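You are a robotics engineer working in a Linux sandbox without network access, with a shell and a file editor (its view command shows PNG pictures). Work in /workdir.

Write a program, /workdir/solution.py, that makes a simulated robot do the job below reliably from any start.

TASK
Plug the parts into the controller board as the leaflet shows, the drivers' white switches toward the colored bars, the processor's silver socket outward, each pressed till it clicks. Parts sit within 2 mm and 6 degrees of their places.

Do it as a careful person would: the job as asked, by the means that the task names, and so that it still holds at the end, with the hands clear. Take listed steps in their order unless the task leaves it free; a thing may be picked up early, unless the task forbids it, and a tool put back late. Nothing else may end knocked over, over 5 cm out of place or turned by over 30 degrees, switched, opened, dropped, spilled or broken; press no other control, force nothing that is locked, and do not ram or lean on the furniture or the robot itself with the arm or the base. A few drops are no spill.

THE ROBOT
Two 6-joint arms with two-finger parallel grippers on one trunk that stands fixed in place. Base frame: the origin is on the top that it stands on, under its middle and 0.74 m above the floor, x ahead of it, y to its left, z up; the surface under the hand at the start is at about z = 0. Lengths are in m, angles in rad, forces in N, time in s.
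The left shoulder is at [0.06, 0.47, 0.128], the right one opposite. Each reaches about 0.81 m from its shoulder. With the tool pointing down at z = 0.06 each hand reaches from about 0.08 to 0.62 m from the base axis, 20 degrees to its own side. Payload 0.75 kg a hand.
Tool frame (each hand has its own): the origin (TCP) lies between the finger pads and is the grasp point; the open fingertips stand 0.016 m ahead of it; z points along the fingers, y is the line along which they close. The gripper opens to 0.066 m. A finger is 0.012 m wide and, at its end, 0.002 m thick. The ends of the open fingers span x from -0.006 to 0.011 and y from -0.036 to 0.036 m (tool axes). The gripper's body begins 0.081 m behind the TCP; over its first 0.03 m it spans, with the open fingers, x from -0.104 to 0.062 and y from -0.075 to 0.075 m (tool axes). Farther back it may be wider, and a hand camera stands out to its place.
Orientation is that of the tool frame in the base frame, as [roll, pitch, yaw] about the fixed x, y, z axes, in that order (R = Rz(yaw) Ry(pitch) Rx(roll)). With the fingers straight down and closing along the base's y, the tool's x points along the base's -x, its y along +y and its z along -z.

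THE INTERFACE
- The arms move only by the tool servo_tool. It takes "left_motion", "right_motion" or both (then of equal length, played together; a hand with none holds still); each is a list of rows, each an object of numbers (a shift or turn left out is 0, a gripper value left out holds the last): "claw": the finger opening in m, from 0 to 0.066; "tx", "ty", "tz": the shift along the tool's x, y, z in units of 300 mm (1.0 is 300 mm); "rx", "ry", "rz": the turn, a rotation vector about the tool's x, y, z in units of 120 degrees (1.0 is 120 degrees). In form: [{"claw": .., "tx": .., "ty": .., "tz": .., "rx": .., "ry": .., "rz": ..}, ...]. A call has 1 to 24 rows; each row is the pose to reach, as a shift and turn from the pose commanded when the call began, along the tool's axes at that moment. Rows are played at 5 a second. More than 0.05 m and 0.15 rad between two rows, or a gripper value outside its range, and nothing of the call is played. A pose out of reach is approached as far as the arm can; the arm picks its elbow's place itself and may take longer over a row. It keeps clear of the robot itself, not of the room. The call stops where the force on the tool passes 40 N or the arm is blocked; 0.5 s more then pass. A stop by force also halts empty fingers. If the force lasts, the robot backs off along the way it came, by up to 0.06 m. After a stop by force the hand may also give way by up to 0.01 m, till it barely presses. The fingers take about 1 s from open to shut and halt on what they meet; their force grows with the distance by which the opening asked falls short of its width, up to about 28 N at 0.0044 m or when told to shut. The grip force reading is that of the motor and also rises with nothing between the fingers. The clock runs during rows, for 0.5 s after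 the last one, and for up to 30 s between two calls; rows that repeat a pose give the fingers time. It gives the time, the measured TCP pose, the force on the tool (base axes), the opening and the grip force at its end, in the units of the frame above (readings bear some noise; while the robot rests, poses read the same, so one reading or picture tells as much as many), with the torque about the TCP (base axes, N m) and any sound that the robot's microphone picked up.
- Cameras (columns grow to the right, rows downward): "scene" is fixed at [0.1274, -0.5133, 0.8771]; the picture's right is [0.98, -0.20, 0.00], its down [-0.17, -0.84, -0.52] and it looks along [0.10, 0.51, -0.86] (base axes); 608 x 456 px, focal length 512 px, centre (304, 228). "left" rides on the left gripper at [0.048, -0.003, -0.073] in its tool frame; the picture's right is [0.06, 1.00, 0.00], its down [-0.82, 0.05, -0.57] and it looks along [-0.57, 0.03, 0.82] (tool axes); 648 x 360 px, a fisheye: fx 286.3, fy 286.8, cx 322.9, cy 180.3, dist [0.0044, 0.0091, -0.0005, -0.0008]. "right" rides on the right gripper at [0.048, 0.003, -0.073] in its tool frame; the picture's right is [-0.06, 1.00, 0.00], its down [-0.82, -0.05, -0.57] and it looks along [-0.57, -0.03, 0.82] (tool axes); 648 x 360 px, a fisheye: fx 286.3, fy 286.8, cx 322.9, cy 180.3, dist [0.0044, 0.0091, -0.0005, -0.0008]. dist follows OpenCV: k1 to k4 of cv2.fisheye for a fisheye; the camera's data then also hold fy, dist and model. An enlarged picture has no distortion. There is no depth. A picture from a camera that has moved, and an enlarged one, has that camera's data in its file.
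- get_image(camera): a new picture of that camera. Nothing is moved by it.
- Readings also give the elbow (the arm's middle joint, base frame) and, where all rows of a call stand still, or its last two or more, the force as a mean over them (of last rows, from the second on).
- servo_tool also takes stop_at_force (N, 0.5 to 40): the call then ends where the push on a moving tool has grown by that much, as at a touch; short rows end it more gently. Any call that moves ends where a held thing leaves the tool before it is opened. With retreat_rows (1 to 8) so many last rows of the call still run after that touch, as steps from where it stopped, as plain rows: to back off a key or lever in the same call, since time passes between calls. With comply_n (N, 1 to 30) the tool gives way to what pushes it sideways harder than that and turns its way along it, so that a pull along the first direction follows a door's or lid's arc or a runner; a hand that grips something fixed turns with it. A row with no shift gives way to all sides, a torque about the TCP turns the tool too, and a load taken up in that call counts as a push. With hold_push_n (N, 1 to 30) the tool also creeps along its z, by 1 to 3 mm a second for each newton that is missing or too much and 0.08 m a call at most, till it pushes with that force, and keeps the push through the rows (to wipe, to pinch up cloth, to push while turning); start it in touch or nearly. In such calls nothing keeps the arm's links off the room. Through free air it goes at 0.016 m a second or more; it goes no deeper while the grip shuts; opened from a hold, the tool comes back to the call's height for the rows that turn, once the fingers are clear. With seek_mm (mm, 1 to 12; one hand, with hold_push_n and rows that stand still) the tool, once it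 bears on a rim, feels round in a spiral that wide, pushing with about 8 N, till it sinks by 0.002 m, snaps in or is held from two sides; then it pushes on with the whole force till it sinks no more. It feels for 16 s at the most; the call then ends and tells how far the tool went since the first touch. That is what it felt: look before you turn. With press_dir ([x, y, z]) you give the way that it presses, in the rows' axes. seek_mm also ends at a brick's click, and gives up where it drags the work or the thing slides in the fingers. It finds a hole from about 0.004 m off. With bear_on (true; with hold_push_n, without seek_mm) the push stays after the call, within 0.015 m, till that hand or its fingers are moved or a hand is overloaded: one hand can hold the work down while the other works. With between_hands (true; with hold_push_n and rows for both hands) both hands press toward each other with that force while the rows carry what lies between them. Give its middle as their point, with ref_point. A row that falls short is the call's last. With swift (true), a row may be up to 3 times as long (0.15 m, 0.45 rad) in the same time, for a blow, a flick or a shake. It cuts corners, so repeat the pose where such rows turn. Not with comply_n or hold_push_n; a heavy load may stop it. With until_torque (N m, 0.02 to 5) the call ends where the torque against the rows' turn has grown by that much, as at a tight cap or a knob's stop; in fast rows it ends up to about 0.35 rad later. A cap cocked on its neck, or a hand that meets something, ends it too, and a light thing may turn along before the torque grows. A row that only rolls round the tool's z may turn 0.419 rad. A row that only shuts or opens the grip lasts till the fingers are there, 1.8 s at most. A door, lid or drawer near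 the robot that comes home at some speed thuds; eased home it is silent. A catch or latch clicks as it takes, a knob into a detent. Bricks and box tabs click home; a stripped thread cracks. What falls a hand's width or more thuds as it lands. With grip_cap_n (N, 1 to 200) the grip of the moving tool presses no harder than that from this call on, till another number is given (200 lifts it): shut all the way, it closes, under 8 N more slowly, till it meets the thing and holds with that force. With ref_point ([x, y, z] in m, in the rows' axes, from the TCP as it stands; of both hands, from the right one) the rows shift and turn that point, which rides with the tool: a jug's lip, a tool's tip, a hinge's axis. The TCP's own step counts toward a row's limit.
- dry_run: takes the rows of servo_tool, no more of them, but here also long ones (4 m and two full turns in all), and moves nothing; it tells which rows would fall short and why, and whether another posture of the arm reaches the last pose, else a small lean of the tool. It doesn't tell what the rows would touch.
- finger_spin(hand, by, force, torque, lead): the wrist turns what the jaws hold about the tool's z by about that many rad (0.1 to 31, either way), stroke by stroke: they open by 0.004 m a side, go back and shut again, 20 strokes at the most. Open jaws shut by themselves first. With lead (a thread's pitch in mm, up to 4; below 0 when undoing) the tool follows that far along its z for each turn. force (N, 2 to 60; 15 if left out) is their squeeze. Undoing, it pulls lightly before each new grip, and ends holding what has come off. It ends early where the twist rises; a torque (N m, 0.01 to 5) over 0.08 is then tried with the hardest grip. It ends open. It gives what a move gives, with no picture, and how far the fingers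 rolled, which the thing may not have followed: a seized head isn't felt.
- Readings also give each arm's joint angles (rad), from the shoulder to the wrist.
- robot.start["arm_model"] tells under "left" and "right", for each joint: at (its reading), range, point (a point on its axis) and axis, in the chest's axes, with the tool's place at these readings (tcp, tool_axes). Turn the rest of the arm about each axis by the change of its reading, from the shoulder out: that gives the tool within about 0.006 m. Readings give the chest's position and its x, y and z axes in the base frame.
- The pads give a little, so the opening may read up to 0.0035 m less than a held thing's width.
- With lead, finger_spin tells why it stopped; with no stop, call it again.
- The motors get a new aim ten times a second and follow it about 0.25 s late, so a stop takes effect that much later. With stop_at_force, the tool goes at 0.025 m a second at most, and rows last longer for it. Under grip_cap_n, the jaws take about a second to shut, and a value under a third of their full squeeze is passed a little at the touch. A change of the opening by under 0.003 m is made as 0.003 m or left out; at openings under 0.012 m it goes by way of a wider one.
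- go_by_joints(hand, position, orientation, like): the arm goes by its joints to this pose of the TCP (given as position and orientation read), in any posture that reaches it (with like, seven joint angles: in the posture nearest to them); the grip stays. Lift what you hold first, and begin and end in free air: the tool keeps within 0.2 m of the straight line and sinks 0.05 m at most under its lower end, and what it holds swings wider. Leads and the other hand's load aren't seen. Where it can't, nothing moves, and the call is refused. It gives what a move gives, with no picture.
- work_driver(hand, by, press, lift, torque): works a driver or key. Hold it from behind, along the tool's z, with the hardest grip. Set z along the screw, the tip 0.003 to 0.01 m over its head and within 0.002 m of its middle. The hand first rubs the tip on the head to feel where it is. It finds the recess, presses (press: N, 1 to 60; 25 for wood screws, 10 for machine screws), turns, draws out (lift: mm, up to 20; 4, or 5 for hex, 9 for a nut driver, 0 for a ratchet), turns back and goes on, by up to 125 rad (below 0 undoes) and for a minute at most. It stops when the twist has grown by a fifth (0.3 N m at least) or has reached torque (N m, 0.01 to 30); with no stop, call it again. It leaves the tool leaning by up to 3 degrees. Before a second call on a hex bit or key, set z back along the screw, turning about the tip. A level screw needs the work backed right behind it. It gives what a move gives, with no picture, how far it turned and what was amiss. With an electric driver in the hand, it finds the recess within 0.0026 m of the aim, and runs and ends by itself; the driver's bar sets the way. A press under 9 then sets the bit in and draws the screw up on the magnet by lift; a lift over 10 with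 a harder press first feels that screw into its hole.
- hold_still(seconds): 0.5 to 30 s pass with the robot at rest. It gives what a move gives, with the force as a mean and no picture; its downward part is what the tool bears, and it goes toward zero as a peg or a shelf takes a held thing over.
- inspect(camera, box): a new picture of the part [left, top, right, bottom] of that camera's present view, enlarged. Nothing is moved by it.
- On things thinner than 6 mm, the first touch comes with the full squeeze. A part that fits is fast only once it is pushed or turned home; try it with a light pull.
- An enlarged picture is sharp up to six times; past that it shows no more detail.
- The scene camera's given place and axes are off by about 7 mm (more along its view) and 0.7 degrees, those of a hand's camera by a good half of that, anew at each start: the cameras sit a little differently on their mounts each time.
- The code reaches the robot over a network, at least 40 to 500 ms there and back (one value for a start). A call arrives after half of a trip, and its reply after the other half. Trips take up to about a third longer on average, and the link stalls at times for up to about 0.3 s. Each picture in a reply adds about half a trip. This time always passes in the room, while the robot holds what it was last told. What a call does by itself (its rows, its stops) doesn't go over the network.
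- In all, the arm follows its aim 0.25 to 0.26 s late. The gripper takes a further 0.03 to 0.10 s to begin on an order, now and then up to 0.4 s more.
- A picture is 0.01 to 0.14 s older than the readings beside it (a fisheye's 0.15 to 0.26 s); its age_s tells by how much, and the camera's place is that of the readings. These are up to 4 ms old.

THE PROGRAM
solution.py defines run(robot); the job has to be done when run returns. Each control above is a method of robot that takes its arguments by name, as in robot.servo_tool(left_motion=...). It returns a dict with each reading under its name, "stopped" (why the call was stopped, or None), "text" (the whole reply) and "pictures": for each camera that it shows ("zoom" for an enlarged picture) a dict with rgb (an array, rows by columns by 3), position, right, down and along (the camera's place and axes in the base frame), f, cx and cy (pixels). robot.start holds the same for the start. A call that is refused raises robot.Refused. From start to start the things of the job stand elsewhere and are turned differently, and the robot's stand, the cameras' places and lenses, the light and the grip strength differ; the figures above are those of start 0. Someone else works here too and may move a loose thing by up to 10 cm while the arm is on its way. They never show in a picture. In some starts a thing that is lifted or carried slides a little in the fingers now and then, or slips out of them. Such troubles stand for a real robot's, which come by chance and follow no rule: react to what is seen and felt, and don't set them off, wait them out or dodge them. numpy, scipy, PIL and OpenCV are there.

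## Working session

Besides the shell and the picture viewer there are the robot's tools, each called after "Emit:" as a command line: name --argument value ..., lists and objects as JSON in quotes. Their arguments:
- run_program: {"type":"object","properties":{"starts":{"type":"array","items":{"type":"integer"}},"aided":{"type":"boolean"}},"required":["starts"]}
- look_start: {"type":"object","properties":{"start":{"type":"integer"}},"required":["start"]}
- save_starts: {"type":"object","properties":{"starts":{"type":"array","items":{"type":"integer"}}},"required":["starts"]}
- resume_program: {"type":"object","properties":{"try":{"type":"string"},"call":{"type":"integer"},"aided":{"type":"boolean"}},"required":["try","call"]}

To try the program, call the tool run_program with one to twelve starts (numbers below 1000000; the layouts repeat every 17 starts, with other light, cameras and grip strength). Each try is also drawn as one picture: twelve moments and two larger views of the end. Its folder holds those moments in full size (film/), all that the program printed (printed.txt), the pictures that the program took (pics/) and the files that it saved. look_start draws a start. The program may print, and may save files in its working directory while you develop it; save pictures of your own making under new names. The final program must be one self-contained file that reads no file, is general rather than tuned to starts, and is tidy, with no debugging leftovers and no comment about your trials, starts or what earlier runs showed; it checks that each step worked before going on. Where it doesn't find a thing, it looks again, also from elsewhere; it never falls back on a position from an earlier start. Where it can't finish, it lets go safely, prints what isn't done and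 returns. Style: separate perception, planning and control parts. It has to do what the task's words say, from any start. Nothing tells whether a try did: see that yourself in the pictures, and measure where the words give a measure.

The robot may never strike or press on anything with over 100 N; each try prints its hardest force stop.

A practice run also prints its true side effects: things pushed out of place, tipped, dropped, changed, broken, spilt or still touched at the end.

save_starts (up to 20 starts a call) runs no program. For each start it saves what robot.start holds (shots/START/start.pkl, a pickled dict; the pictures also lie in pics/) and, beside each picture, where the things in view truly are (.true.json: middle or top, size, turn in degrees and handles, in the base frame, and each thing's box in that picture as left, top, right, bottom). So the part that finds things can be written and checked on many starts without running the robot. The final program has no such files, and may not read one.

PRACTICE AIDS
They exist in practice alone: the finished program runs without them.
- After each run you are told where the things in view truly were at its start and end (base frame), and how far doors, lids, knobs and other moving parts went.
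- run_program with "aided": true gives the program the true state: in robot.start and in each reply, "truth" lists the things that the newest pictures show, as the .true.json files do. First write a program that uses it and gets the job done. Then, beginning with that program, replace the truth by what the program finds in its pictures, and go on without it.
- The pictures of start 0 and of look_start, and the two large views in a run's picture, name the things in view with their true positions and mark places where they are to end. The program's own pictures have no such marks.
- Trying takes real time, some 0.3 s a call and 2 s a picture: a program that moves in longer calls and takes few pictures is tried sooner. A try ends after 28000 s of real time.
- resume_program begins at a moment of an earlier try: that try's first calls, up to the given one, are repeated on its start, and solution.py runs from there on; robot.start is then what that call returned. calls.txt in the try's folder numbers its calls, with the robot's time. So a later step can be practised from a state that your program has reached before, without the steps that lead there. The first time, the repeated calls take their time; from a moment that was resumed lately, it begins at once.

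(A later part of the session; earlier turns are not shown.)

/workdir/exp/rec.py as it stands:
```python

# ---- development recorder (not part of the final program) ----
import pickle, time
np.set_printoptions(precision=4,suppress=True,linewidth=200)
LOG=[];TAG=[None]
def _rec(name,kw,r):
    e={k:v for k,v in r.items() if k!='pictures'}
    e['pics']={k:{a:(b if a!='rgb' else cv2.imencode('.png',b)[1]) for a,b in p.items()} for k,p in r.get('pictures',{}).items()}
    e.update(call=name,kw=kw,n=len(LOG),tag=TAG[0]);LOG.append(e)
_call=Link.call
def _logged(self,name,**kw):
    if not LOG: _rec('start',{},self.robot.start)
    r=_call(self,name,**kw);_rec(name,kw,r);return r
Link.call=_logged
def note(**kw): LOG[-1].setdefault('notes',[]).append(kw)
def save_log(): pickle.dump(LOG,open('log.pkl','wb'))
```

View /workdir/runs/014_start2/film.png

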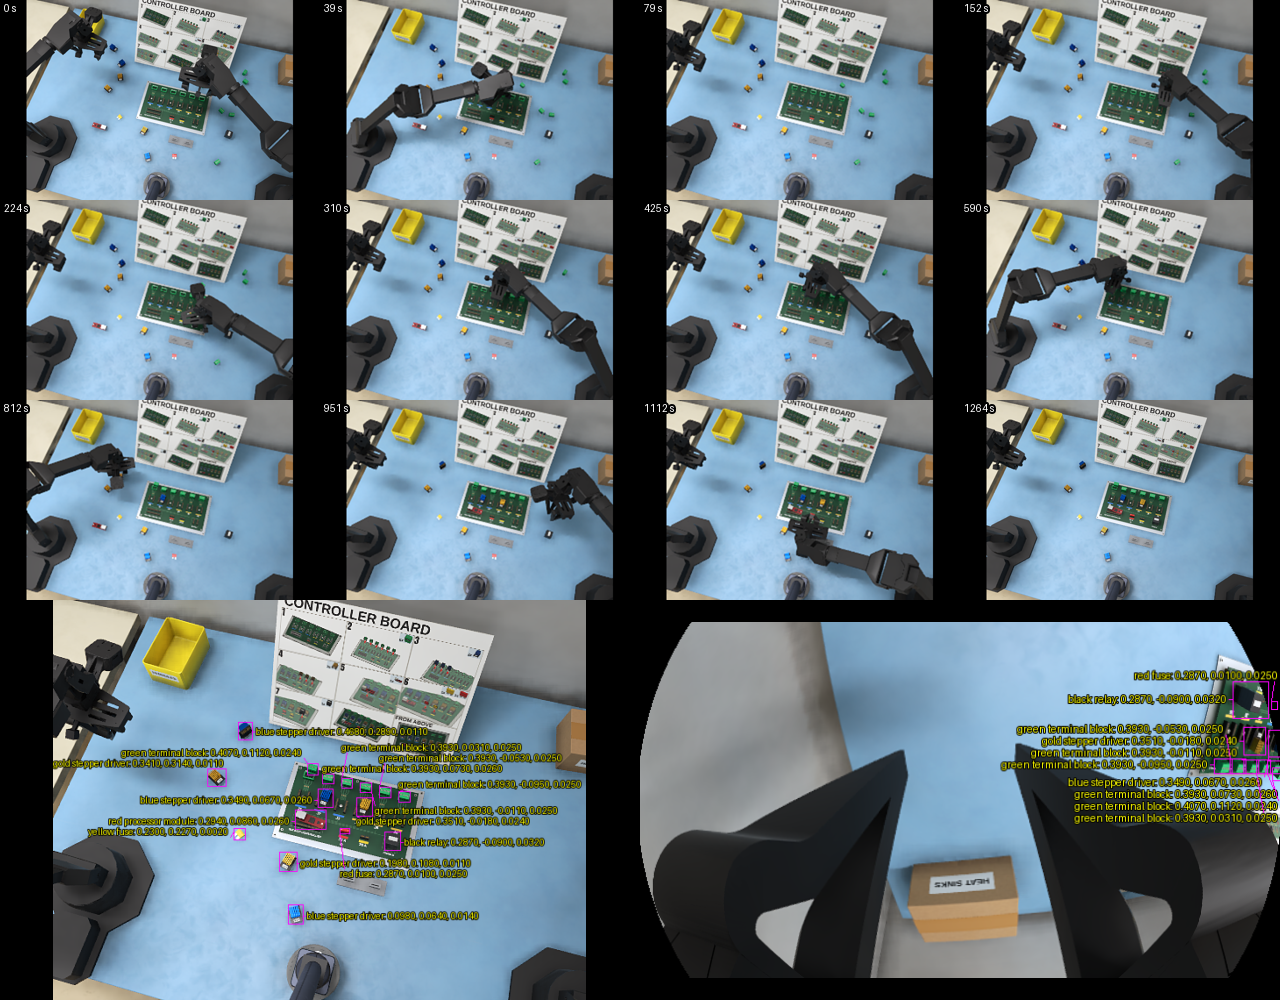

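```bash
cd /workdir && ls && wc -l src/*.py && cat mk.sh
```

```text
__pycache__
exp
mk.sh
mont.py
pics
runs
shots
solution.py
src
start0
tmp
   94 src/a_geom.py
  126 src/b_shape.py
  152 src/c_models.py
  155 src/d_fit.py
   77 src/e_match.py
  104 src/f_calib.py
  237 src/g_scene.py
   48 src/h_chain.py
  129 src/i_room.py
  179 src/j_plan.py
  137 src/m_arm.py
   91 src/n_eyes.py
  218 src/p_job.py
 1747 total
#!/bin/bash
# mk.sh exp/eN.py : experiment build ; mk.sh : final build
cd /workdir
if [ -z "$1" ]; then cat src/*.py > solution.py; else cat src/*.py exp/rec.py "$@" > solution.py; fi
python -m py_compile solution.py && wc -l solution.py
```

```bash
cd /workdir && cat src/a_geom.py src/f_calib.py src/n_eyes.py
```

```text
import itertools
from dataclasses import dataclass
from functools import lru_cache

import cv2
import numpy as np
from scipy.spatial import ConvexHull
from scipy.spatial.transform import Rotation

MM = 0.001
DEG = np.pi / 180
X, Y, Z = np.eye(3)


# ======================================================================================
# Geometry
# ======================================================================================

def turn(axis, angle=1.0):
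    return cv2.Rodrigues(np.asarray(axis, float) * angle)[0]


def about_x(angle):
    cos, sin = np.cos(angle), np.sin(angle)
    return np.array([[1, 0, 0], [0, cos, -sin], [0, sin, cos]])


def about_y(angle):
    cos, sin = np.cos(angle), np.sin(angle)
    return np.array([[cos, 0, sin], [0, 1, 0], [-sin, 0, cos]])


def about_z(angle):
    cos, sin = np.cos(angle), np.sin(angle)
    return np.array([[cos, -sin, 0], [sin, cos, 0], [0, 0, 1]])


def turn_vector(rotation):
    return Rotation.from_matrix(rotation).as_rotvec()


def pose(position=(0, 0, 0), rotation=None):
    matrix = np.eye(4)
    matrix[:3, 3] = position
    if rotation is not None:
        matrix[:3, :3] = rotation
    return matrix


def inverse(matrix):
    return pose(-matrix[:3, :3].T @ matrix[:3, 3], matrix[:3, :3].T)


def apply(matrix, points):
    return np.asarray(points) @ matrix[:3, :3].T + matrix[:3, 3]


def shifted(matrix, shift):
    return pose(matrix[:3, 3] + shift, matrix[:3, :3])


def nudged(matrix, step):
    """The pose after a shift and a turn about its own origin, both in the outer axes."""
    return pose(matrix[:3, 3] + step[:3], turn(step[3:]) @ matrix[:3, :3])


def step_between(start, goal):
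    return np.r_[goal[:3, 3] - start[:3, 3], turn_vector(goal[:3, :3] @ start[:3, :3].T)]


def gap(start, goal):
    """Distance and angle between two poses."""
    step = step_between(start, goal)
    return np.linalg.norm(step[:3]), np.linalg.norm(step[3:])


def unit(vectors):
    return vectors / np.maximum(np.linalg.norm(vectors, axis=-1, keepdims=True), 1e-12)


def heading(vector):
    return np.arctan2(vector[1], vector[0])


def stiffness(shift_sigma, turn_sigma):
    """Information matrix of a pose that is known within these standard deviations."""
    return np.diag(1 / np.r_[np.ones(3) * shift_sigma, np.ones(3) * turn_sigma] ** 2)


def levelled(seen, rest):
    """The pose `rest` slid and turned on the table so as to lie nearest to `seen`."""
    relative = seen[:3, :3] @ rest[:3, :3].T
    yaw = np.arctan2(relative[1, 0] - relative[0, 1], relative[0, 0] + relative[1, 1])
    return pose((seen[0, 3], seen[1, 3], rest[2, 3]), turn(Z, yaw) @ rest[:3, :3])


# ======================================================================================
# Perception: where the hands and their cameras truly are
# ======================================================================================

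def carried(steps, lever):
    """Shifts and turns (columns) about one point, restated for a point that lies `lever` away."""
    return np.vstack([steps[:3] + np.cross(steps[3:].T, lever).T, steps[3:]])


def turned_twice(rotation):
    return np.kron(np.eye(2), rotation)


@dataclass
class Sighting:
    side: str
    angles: np.ndarray
    fit: Fit
    target: object            # "fingers", "board", or the pose in which a part rests on the table


class Calibration:
    """Solves for each arm's joint offsets and camera mount, and for the board's place, from all sightings."""

    OFFSET_SIGMA = np.array([0.6, 0.8, 1.0, 3, 3, 3]) * DEG
    MOUNT_SIGMA = np.r_[np.full(3, 5 * MM), np.full(3, 0.4 * DEG)]
    ARM_NOISE = np.r_[np.full(3, 0.7 * MM), np.full(3, 0.2 * DEG)]
    PLANAR, LEVEL = [0, 1, 5], [2, 3, 4]

    def __init__(self, chains, mounts):
        self.chains, self.stated_mounts, self.mounts = chains, mounts, dict(mounts)
        self.offsets = {side: np.zeros(6) for side in chains}
        self.columns = {side: slice(12 * n, 12 * n + 12) for n, side in enumerate(chains)}
        self.board, self.sightings = None, []
        self._solve()

    def tool(self, side, angles):
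        return self.chains[side].forward(angles + self.offsets[side])

    def camera(self, side, angles):
        return self.tool(side, angles) @ self.mounts[side]

    def angles_for(self, side, tool):
        """What the joints have to read for the tool to be truly at this pose."""
        return self.chains[side].angles(tool) - self.offsets[side]

    def _slopes(self, side, angles, point, on_board):
        """How a thing seen at this point moves with the unknowns, less the board's own motion."""
        tool = self.tool(side, angles)
        slopes = np.zeros((6, 27))
        slopes[:, self.columns[side]] = np.hstack([
            carried(self.chains[side].jacobian(angles + self.offsets[side]), point - tool[:3, 3]),
            carried(turned_twice(tool[:3, :3]), point - apply(tool, self.mounts[side][:3, 3]))])
        if on_board:
            slopes[self.PLANAR, [24, 25, 26]] = -1
        return slopes

    def spread(self, side, angles, point, on_board=False):
        """The covariance, in the camera's axes, of where a thing known to be at this point will show."""
        slopes = turned_twice(self.camera(side, angles)[:3, :3].T) @ self._slopes(side, angles, point, on_board)
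        return slopes @ self.covariance @ slopes.T + np.diag((2 * self.ARM_NOISE) ** 2)

    def learn(self, side, angles, fit, target):
        self.sightings.append(Sighting(side, angles, fit, target))
        for _ in range(2 if len(self.sightings) < 20 else 1):
            self._solve()

    def _equations(self, sighting):
        side, target = sighting.side, sighting.target
        noise = np.linalg.inv(sighting.fit.information + stiffness(1, 3))
        if isinstance(target, str) and target == "fingers":
            mount = self.mounts[side]
            seen, axes = mount @ sighting.fit.pose, turned_twice(mount[:3, :3])
            slopes = np.zeros((6, 27))
            slopes[:, self.columns[side]][:, 6:] = carried(np.eye(6), seen[:3, 3] - mount[:3, 3])
            floor = np.r_[np.full(3, 0.1 * MM), np.full(3, 0.5 * DEG)]
            return step_between(seen, np.eye(4)), slopes, axes @ noise @ axes.T + np.diag(floor ** 2)
        camera, on_board = self.camera(side, sighting.angles), isinstance(target, str)
        seen, axes = camera @ sighting.fit.pose, turned_twice(camera[:3, :3])
        rows = list(range(6)) if on_board else self.LEVEL
        miss = step_between(seen, self.board if on_board else levelled(seen, target))
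        noise = axes @ noise @ axes.T * (1 if on_board else 4) + np.diag(self.ARM_NOISE ** 2)
        return miss[rows], self._slopes(side, sighting.angles, seen[:3, 3], on_board)[rows], noise[np.ix_(rows, rows)]

    def _solve(self):
        weights = 1 / np.r_[np.tile(np.r_[self.OFFSET_SIGMA, self.MOUNT_SIGMA], 2), 0.05, 0.05, 0.2] ** 2
        normal, push = np.diag(weights), np.zeros(27)
        for side, columns in self.columns.items():
            push[columns] = weights[columns] * np.r_[-self.offsets[side], step_between(self.mounts[side], self.stated_mounts[side])]
        for sighting in self.sightings:
            miss, slopes, noise = self._equations(sighting)
            trust = np.linalg.inv(noise)
            trust /= np.sqrt(1 + miss @ trust @ miss / 25) if len(self.sightings) > 8 else 1
            normal += slopes.T @ trust @ slopes
            push += slopes.T @ trust @ miss
        self.covariance = np.linalg.inv(normal)
        step = self.covariance @ push
        for side, columns in self.columns.items():
            self.offsets[side] = self.offsets[side] + step[columns][:6]
            self.mounts[side] = nudged(self.mounts[side], step[columns][6:])
        if self.board is not None:
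            self.board = nudged(self.board, np.r_[step[24:26], 0, 0, 0, step[26]])


# ======================================================================================
# Control: looking
# ======================================================================================

class Eyes:
    """Takes the hands' pictures and keeps the calibration and the scene up to date with them."""

    GOOD_BOARD_FIT = 0.57

    def __init__(self, link):
        self.link, start = link, link.readings
        self.lenses = {side: Picture(start["pictures"][side]) for side in SIDES}
        chains = {side: Chain(start["arm_model"][side], np.array(start["chest position"])) for side in SIDES}
        mounts = {side: inverse(link.tool_reading(side)) @ self.lenses[side].stated_pose for side in SIDES}
        self.calibration = Calibration(chains, mounts)
        self.scene = Scene(self.calibration)
        self.gains = {side: np.ones(3) for side in SIDES}
        for side in SIDES:
            self._learn_mount(side)

    def _learn_mount(self, side):
        """Places a camera on its hand by where it shows the open fingers."""
        stated, model = inverse(self.calibration.mounts[side]), fingers(self.link.readings[f"{side}_width"])
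        fits = [fit_pose(self.lenses[side], model, shifted(stated, np.array([across, down, 0]) * MM), 10,
                         stiffness(0.005, 0.4 * DEG), backdrop=TABLE_COLOUR) for across in (-4, 0, 4) for down in (-5, 0, 5)]
        self.calibration.learn(side, None, max(fits, key=lambda fit: fit.support), "fingers")

    def view_of(self, side, picture):
        gain = table_gain(picture)
        self.gains[side] = self.gains[side] if gain is None else gain
        angles = self.calibration.chains[side].angles(self.link.tool_reading(side))
        return View(self.calibration, side, angles, self.link.readings[f"{side}_width"], picture, self.gains[side])

    def _zoom(self, side, corners):
        lens = self.lenses[side]
        corners = np.clip(corners, 0, (lens.width, lens.height)).astype(int)
        reply = self.link.call("inspect", camera=side, box=corners.ravel().tolist())
        return self.view_of(side, Picture(reply["pictures"]["zoom"]))

    def wide(self, side):
        """The upper middle of the fisheye's view, which the fingers leave free."""
        lens = self.lenses[side]
        return self._zoom(side, np.array([[0.25, 0], [0.75, 0.5]]) * (lens.width, lens.height))

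    def close(self, side, point, radius):
        angles = self.calibration.chains[side].angles(self.link.tool_reading(side))
        seen, lens = apply(inverse(self.calibration.camera(side, angles)), point), self.lenses[side]
        half = min(radius / np.linalg.norm(seen) * lens.focal[0], 150)
        middle = np.clip(lens.project(seen), 40, (lens.width - 40, lens.height - 40))
        return self._zoom(side, np.array([middle - half, middle + half]))

    def find_board(self, view):
        """Searches a whole picture for the board. Tells whether it is there."""
        fit = search_board(view, view.aim_point(0), 0.2, np.arange(0, 360, 6) * DEG)
        if fit.support > self.GOOD_BOARD_FIT:
            if self.scene.board is None:
                self.calibration.board = levelled(view.camera @ fit.pose, np.eye(4))
            self.calibration.learn(view.side, view.angles, fit, "board")
        return fit.support > self.GOOD_BOARD_FIT

    def see_board(self, view, solids=()):
        """The board's fit to a picture, or None."""
        solids = self.scene.placed_solids() + [part.solid for part in self.scene.loose] + list(solids)
        for reach in (0.003, 0.008):
            fit = fit_board(view, self.scene.board, reach, solids)
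            if fit.support > self.GOOD_BOARD_FIT and fit.count > 200:
                self.calibration.learn(view.side, view.angles, fit, "board")
                return fit
        return None

    def see_held(self, view, kind, held):
        """The fit of a part that was at this pose in the tool, or None. It may have slid or turned between the pads."""
        to_camera = inverse(self.calibration.mounts[view.side])
        reach = np.clip(view.pixels_for(0.0015, apply(view.camera @ to_camera @ held, kind.shape.middle)), 6, 20)
        slides = [(x * MM, 0, z * MM, 0, angle * DEG, 0) for x in (0, -3, 3) for z in (0, 3, 6) for angle in (0, -12, 12)]
        fits = []
        for slide in slides:
            guess = pose(FINGERTIP + slide[:3], turn(slide[3:])) @ shifted(held, -FINGERTIP)
            fits.append(fit_pose(view.picture, kind.shape, to_camera @ guess, reach, stiffness(0.003, 0.1), view.occluders()))
            if fits[0].support > 0.6:
                break
        best = max(fits, key=lambda fit: fit.support)
        return best if best.support > 0.5 else None

    def survey(self, side, any_way_up=False):
        view = self.wide(side)
        self.see_board(view)
        self.scene.take_in(view, any_way_up)
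        return view
```

```bash
cd /workdir && cat src/g_scene.py
```

```text
# ======================================================================================
# Perception: the board and the parts
# ======================================================================================

TABLE_COLOUR = np.array(COLOURS["table"], float)
CIRCUIT_BOARD = Shape([box("pcb", 0, 0, (PCB_TOP - 1.6, PCB_TOP + 2), 273, 163)], spacing=20)
BOARD_OUTLINE = Shape([box("plate", 0, 0, (0, 2), 300, 190)] + CIRCUIT_BOARD.boxes, spacing=20)


@dataclass(eq=False)
class Part:
    kind: Kind
    pose: np.ndarray
    support: float = 1.0      # how well its last picture bore it out

    @property
    def middle(self):
        return apply(self.pose, self.kind.shape.middle)

    @property
    def solid(self):
        return self.kind.shape, self.pose


class View:
    """A hand camera's picture, with what it takes to place it in the room."""

    def __init__(self, calibration, side, angles, opening, picture, gain):
        self.calibration, self.side, self.angles, self.picture, self.gain = calibration, side, angles, picture, gain
        self.fingers = fingers(opening, 0.075)

    @property
    def camera(self):
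        return self.calibration.camera(self.side, self.angles)

    def occluders(self, solids=()):
        """The fingers and these (shape, pose in the room) pairs, placed in the camera's axes."""
        to_camera = inverse(self.camera)
        return [(self.fingers, inverse(self.calibration.mounts[self.side]))] + [(s, to_camera @ p) for s, p in solids]

    def plan(self, middle, half_size, cell, solids=()):
        return PlanView(self.picture, self.camera, self.gain, middle, half_size, cell, self.occluders(solids))

    def aim_point(self, level):
        """Where the middle of the picture meets a level plane."""
        camera = self.camera
        ray = camera[:3, :3] @ unit(self.picture.rays([self.picture.width / 2, self.picture.height / 2]))
        return camera[:3, 3] + ray * (level - camera[2, 3]) / min(ray[2], -0.5)

    def pixels_for(self, length, point):
        return length * self.picture.focal[0] / np.linalg.norm(point - self.camera[:3, 3])

    def shows_clearly(self, part, solids=()):
        corners = apply(inverse(self.camera) @ part.pose, part.kind.shape.corners)
        inside = self.picture.shows(self.picture.project(corners), 6) & (corners[:, 2] > 0.02)
        return inside.all() and hidden_by(self.occluders(solids), corners).mean() < 0.15


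def search_board(view, around, slide, yaws, solids=()):
    """Looks for the board within `slide` of a point."""
    plan = view.plan(around * (1, 1, 0) + PCB_TOP * MM * Z, slide + 0.19, 0.004, solids)
    matches = sorted((plan.match(PLAIN_BOARD, pose(around * (1, 1, 0), about_z(yaw)), slide) for yaw in yaws),
                     key=lambda match: -match[0])
    return max((fit_board(view, guess, 0.016, solids) for _, guess in matches[:4]), key=lambda fit: fit.support)


def fit_board(view, guess, reach, solids=()):
    spread = view.calibration.spread(view.side, view.angles, guess[:3, 3], on_board=True)
    pixels = np.clip(view.pixels_for(reach, view.aim_point(PCB_TOP * MM)), 6, 24)
    return fit_pose(view.picture, BOARD, inverse(view.camera) @ guess, pixels, np.linalg.inv(4 * spread),
                    view.occluders(solids))


def fit_resting(view, kind, guess, solids=()):
    """Fits a part that lies on the table within a few millimetres of a guess."""
    axes = turned_twice(view.camera[:3, :3].T)
    prior = axes @ stiffness([0.01, 0.01, 0.002], [0.015, 0.015, 0.3]) @ axes.T
    return fit_pose(view.picture, kind.shape, inverse(view.camera) @ guess,
                    np.clip(view.pixels_for(0.003, guess[:3, 3]), 5, 20), prior, view.occluders(solids), TABLE_COLOUR)


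def spots(plan, marked):
    """The middles of the marked patches that are of a part's size and lie beside bare table."""
    square = np.ones((3, 3), np.uint8)
    patches = cv2.morphologyEx(cv2.morphologyEx(np.uint8(marked), cv2.MORPH_CLOSE, square), cv2.MORPH_OPEN, square)
    _, labels, stats, _ = cv2.connectedComponentsWithStats(patches)
    areas = stats[:, cv2.CC_STAT_AREA] * (plan.cell / MM) ** 2
    for label in np.flatnonzero((areas > 50) & (areas < 4500)):
        patch = np.uint8(labels == label)
        ring = (cv2.dilate(patch, square, iterations=int(0.014 / plan.cell)) > patch) & plan.valid
        if label and np.sum(plan.table_cost[ring] < 0.5) > 0.25 * ring.sum():
            yield plan.grid[patch > 0].mean(axis=0)


def traced(view, part, solids):
    """A grid over the part's place in the picture: its colours, the model's box there (-1: none), and if in sight."""
    shape, placed = part.kind.shape, inverse(view.camera) @ part.pose
    corners = view.picture.project(apply(placed, shape.corners))
    rim = view.pixels_for(0.004, part.middle)
    pixels = np.stack(np.meshgrid(*np.linspace(corners.min(axis=0) - rim, corners.max(axis=0) + rim, 40).T), axis=-1)
    rays = view.picture.rays(pixels).reshape(-1, 3)
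    reach, which, _ = shape.cast(inverse(placed)[:3, 3], rays @ placed[:3, :3], prints=True)
    hidden = hidden_by(view.occluders(solids), rays * np.minimum(reach, 1)[:, None]).reshape(40, 40)
    return view.picture.sample(pixels) * view.gain, which.reshape(40, 40), view.picture.shows(pixels) & ~hidden


def has_its_colour(view, part, solids):
    """Whether the picture has the part's telling colour where the part should show it, and not around it."""
    rgb, which, visible = traced(view, part, solids)
    telling = np.array([b[2] == part.kind.colour for b in part.kind.shape.boxes] + [False])[which] & visible
    around = (cv2.dilate(np.uint8(which >= 0), np.ones((5, 5), np.uint8)) == 0) & visible
    own = colour_cost(rgb, part.kind.colour)
    if part.kind is not RELAY and np.sum((colour_cost(rgb, "table") - own)[around] > 0.45) > 0.15 * around.sum():
        return False
    return telling.sum() < 10 or all(own[telling].mean() <= colour_cost(rgb[telling], name).mean() + 0.05
                                     for name in ("table", "green", "blue", "gold", "red"))


def is_gone(view, part, solids):
    """Whether the picture shows bare table over much of the part's place."""
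    rgb, which, visible = traced(view, part, solids)
    inside = (which >= 0) & visible
    return np.sum(colour_cost(rgb[inside], "table") < 0.4) > 0.5 * np.sum(which >= 0)


def confirm(view, kind, guess, rest, solids):
    """The part as it lies on the table near a guess, if the picture bears it out; else None."""
    fit = fit_resting(view, kind, guess, solids)
    part = Part(kind, levelled(view.camera @ fit.pose, rest), fit.support)
    return part if fit.support > 0.5 and has_its_colour(view, part, solids) else None


def identify(view, spot, solids, any_way_up=False):
    """The part that best explains the picture at a spot, or None."""
    plan = view.plan(spot, 0.08, 0.0016, solids)
    matches = []
    for kind in KINDS:
        if np.sum(plan.merit(kind.colour) > 0.3) * plan.cell ** 2 < 30 * MM ** 2:
            continue
        for rest in kind.rests if any_way_up else [kind.usual_rest]:
            half_turn = kind.symmetric and abs(rest[2, 2]) > 0.99
            for yaw in np.arange(0, 180 if half_turn else 360, 15) * DEG:
                placed = pose(rotation=about_z(yaw)) @ rest
                placed = shifted(placed, (spot - apply(placed, kind.shape.middle)) * (1, 1, 0))
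                area, placed = plan.match(kind.shape, placed, 0.02)
                if area > 40 * MM ** 2 and covers(view, (kind.shape, placed), spot):
                    matches.append((area, Part(kind, placed), rest))
    matches.sort(key=lambda match: -match[0])
    tried, parts = [], []
    for area, guess, rest in matches:
        if area < 0.55 * matches[0][0] or len(tried) == (12 if any_way_up else 6):
            break
        if not any(guess.kind is other.kind and gap(guess.pose, other.pose)[1] < 20 * DEG for other in tried):
            tried.append(guess)
            parts.append(confirm(view, guess.kind, guess.pose, rest, solids))
    best = max(filter(None, parts), key=lambda part: part.support, default=None)
    return best if best and best.support > 0.55 and view.shows_clearly(best, solids) else None


def covers(view, solid, spot):
    """Whether a thing's outline in the picture holds a point."""
    shape, placed = solid
    eye = apply(inverse(placed), view.camera[:3, 3])
    ray = apply(inverse(placed), spot) - eye
    ends = (np.array([shape.corners.min(axis=0) - MM, shape.corners.max(axis=0) + MM]) - eye) / ray
    return ends.min(axis=0).max() < ends.max(axis=0).min()


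def find_parts(view, solids, any_way_up=False):
    """The loose parts that a picture shows clearly around these known things."""
    plan = view.plan(view.aim_point(0.008), min(0.3, 1.3 * view.camera[2, 3]), 0.002, solids)
    marks = [(plan.table_cost > 0.55) & plan.valid] + [plan.merit(kind.colour) > 0.35 for kind in KINDS]
    found, tried = [], []
    for spot in (spot for marked in marks for spot in spots(plan, marked)):
        known = list(solids) + [part.solid for part in found]
        if all(np.linalg.norm(spot - other) > 0.008 for other in tried) and not any(covers(view, s, spot) for s in known):
            tried.append(spot)
            found += filter(None, [identify(view, spot, known, any_way_up)])
    return found


class Ground:
    """What the pictures have shown of the table top: where it is bare, and where something else is."""

    MIDDLE, HALF_SIZE, CELL = np.array([0.36, 0, 0]), 0.722, 0.004

    def __init__(self):
        self.bare = self.seen = False

    def add(self, view, solids):
        plan = view.plan(self.MIDDLE, self.HALF_SIZE, self.CELL, solids)
        steep = np.linalg.norm((plan.grid - plan.eye)[..., :2], axis=-1) < 1.6 * plan.eye[2]
        self.grid = plan.grid
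        self.bare = self.bare | (plan.valid & steep & (plan.table_cost < 0.4))
        self.seen = self.seen | (plan.valid & steep)


class Scene:
    """What is known of the board, the parts on it and the parts around it."""

    def __init__(self, calibration):
        self.calibration, self.ground = calibration, Ground()
        self.loose = []
        self.placed = {}      # the slots that hold a part, with the pose of each on the board
        self.clicked = set()

    @property
    def board(self):
        return self.calibration.board

    def placed_solids(self):
        return [(slot.kind.shape, self.board @ seat) for slot, seat in self.placed.items()]

    def solids(self, without=None):
        return ([(CIRCUIT_BOARD, self.board)] + self.placed_solids()
                + [part.solid for part in self.loose if part is not without])

    def take_in(self, view, any_way_up=False):
        """Brings the loose parts and the ground up to date with a picture."""
        doubtful = []
        for part in list(self.loose):
            others = self.solids(without=part)
            clear = view.shows_clearly(part, others)
            again = confirm(view, part.kind, part.pose, part.pose, others) if clear else None
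            if again:
                part.pose, part.support = again.pose, again.support
            elif is_gone(view, part, others):
                self.loose.remove(part)
            elif clear:
                doubtful.append(part)
        self.loose = [part for part in self.loose if part not in doubtful]
        found = find_parts(view, self.solids(), any_way_up)
        self.loose += found + [Part(part.kind, part.pose, 0.0) for part in doubtful
                               if all(np.linalg.norm(part.middle - new.middle) > 0.015 for new in found)]
        self.ground.add(view, self.solids() + [(BOARD_OUTLINE, self.board)])
```

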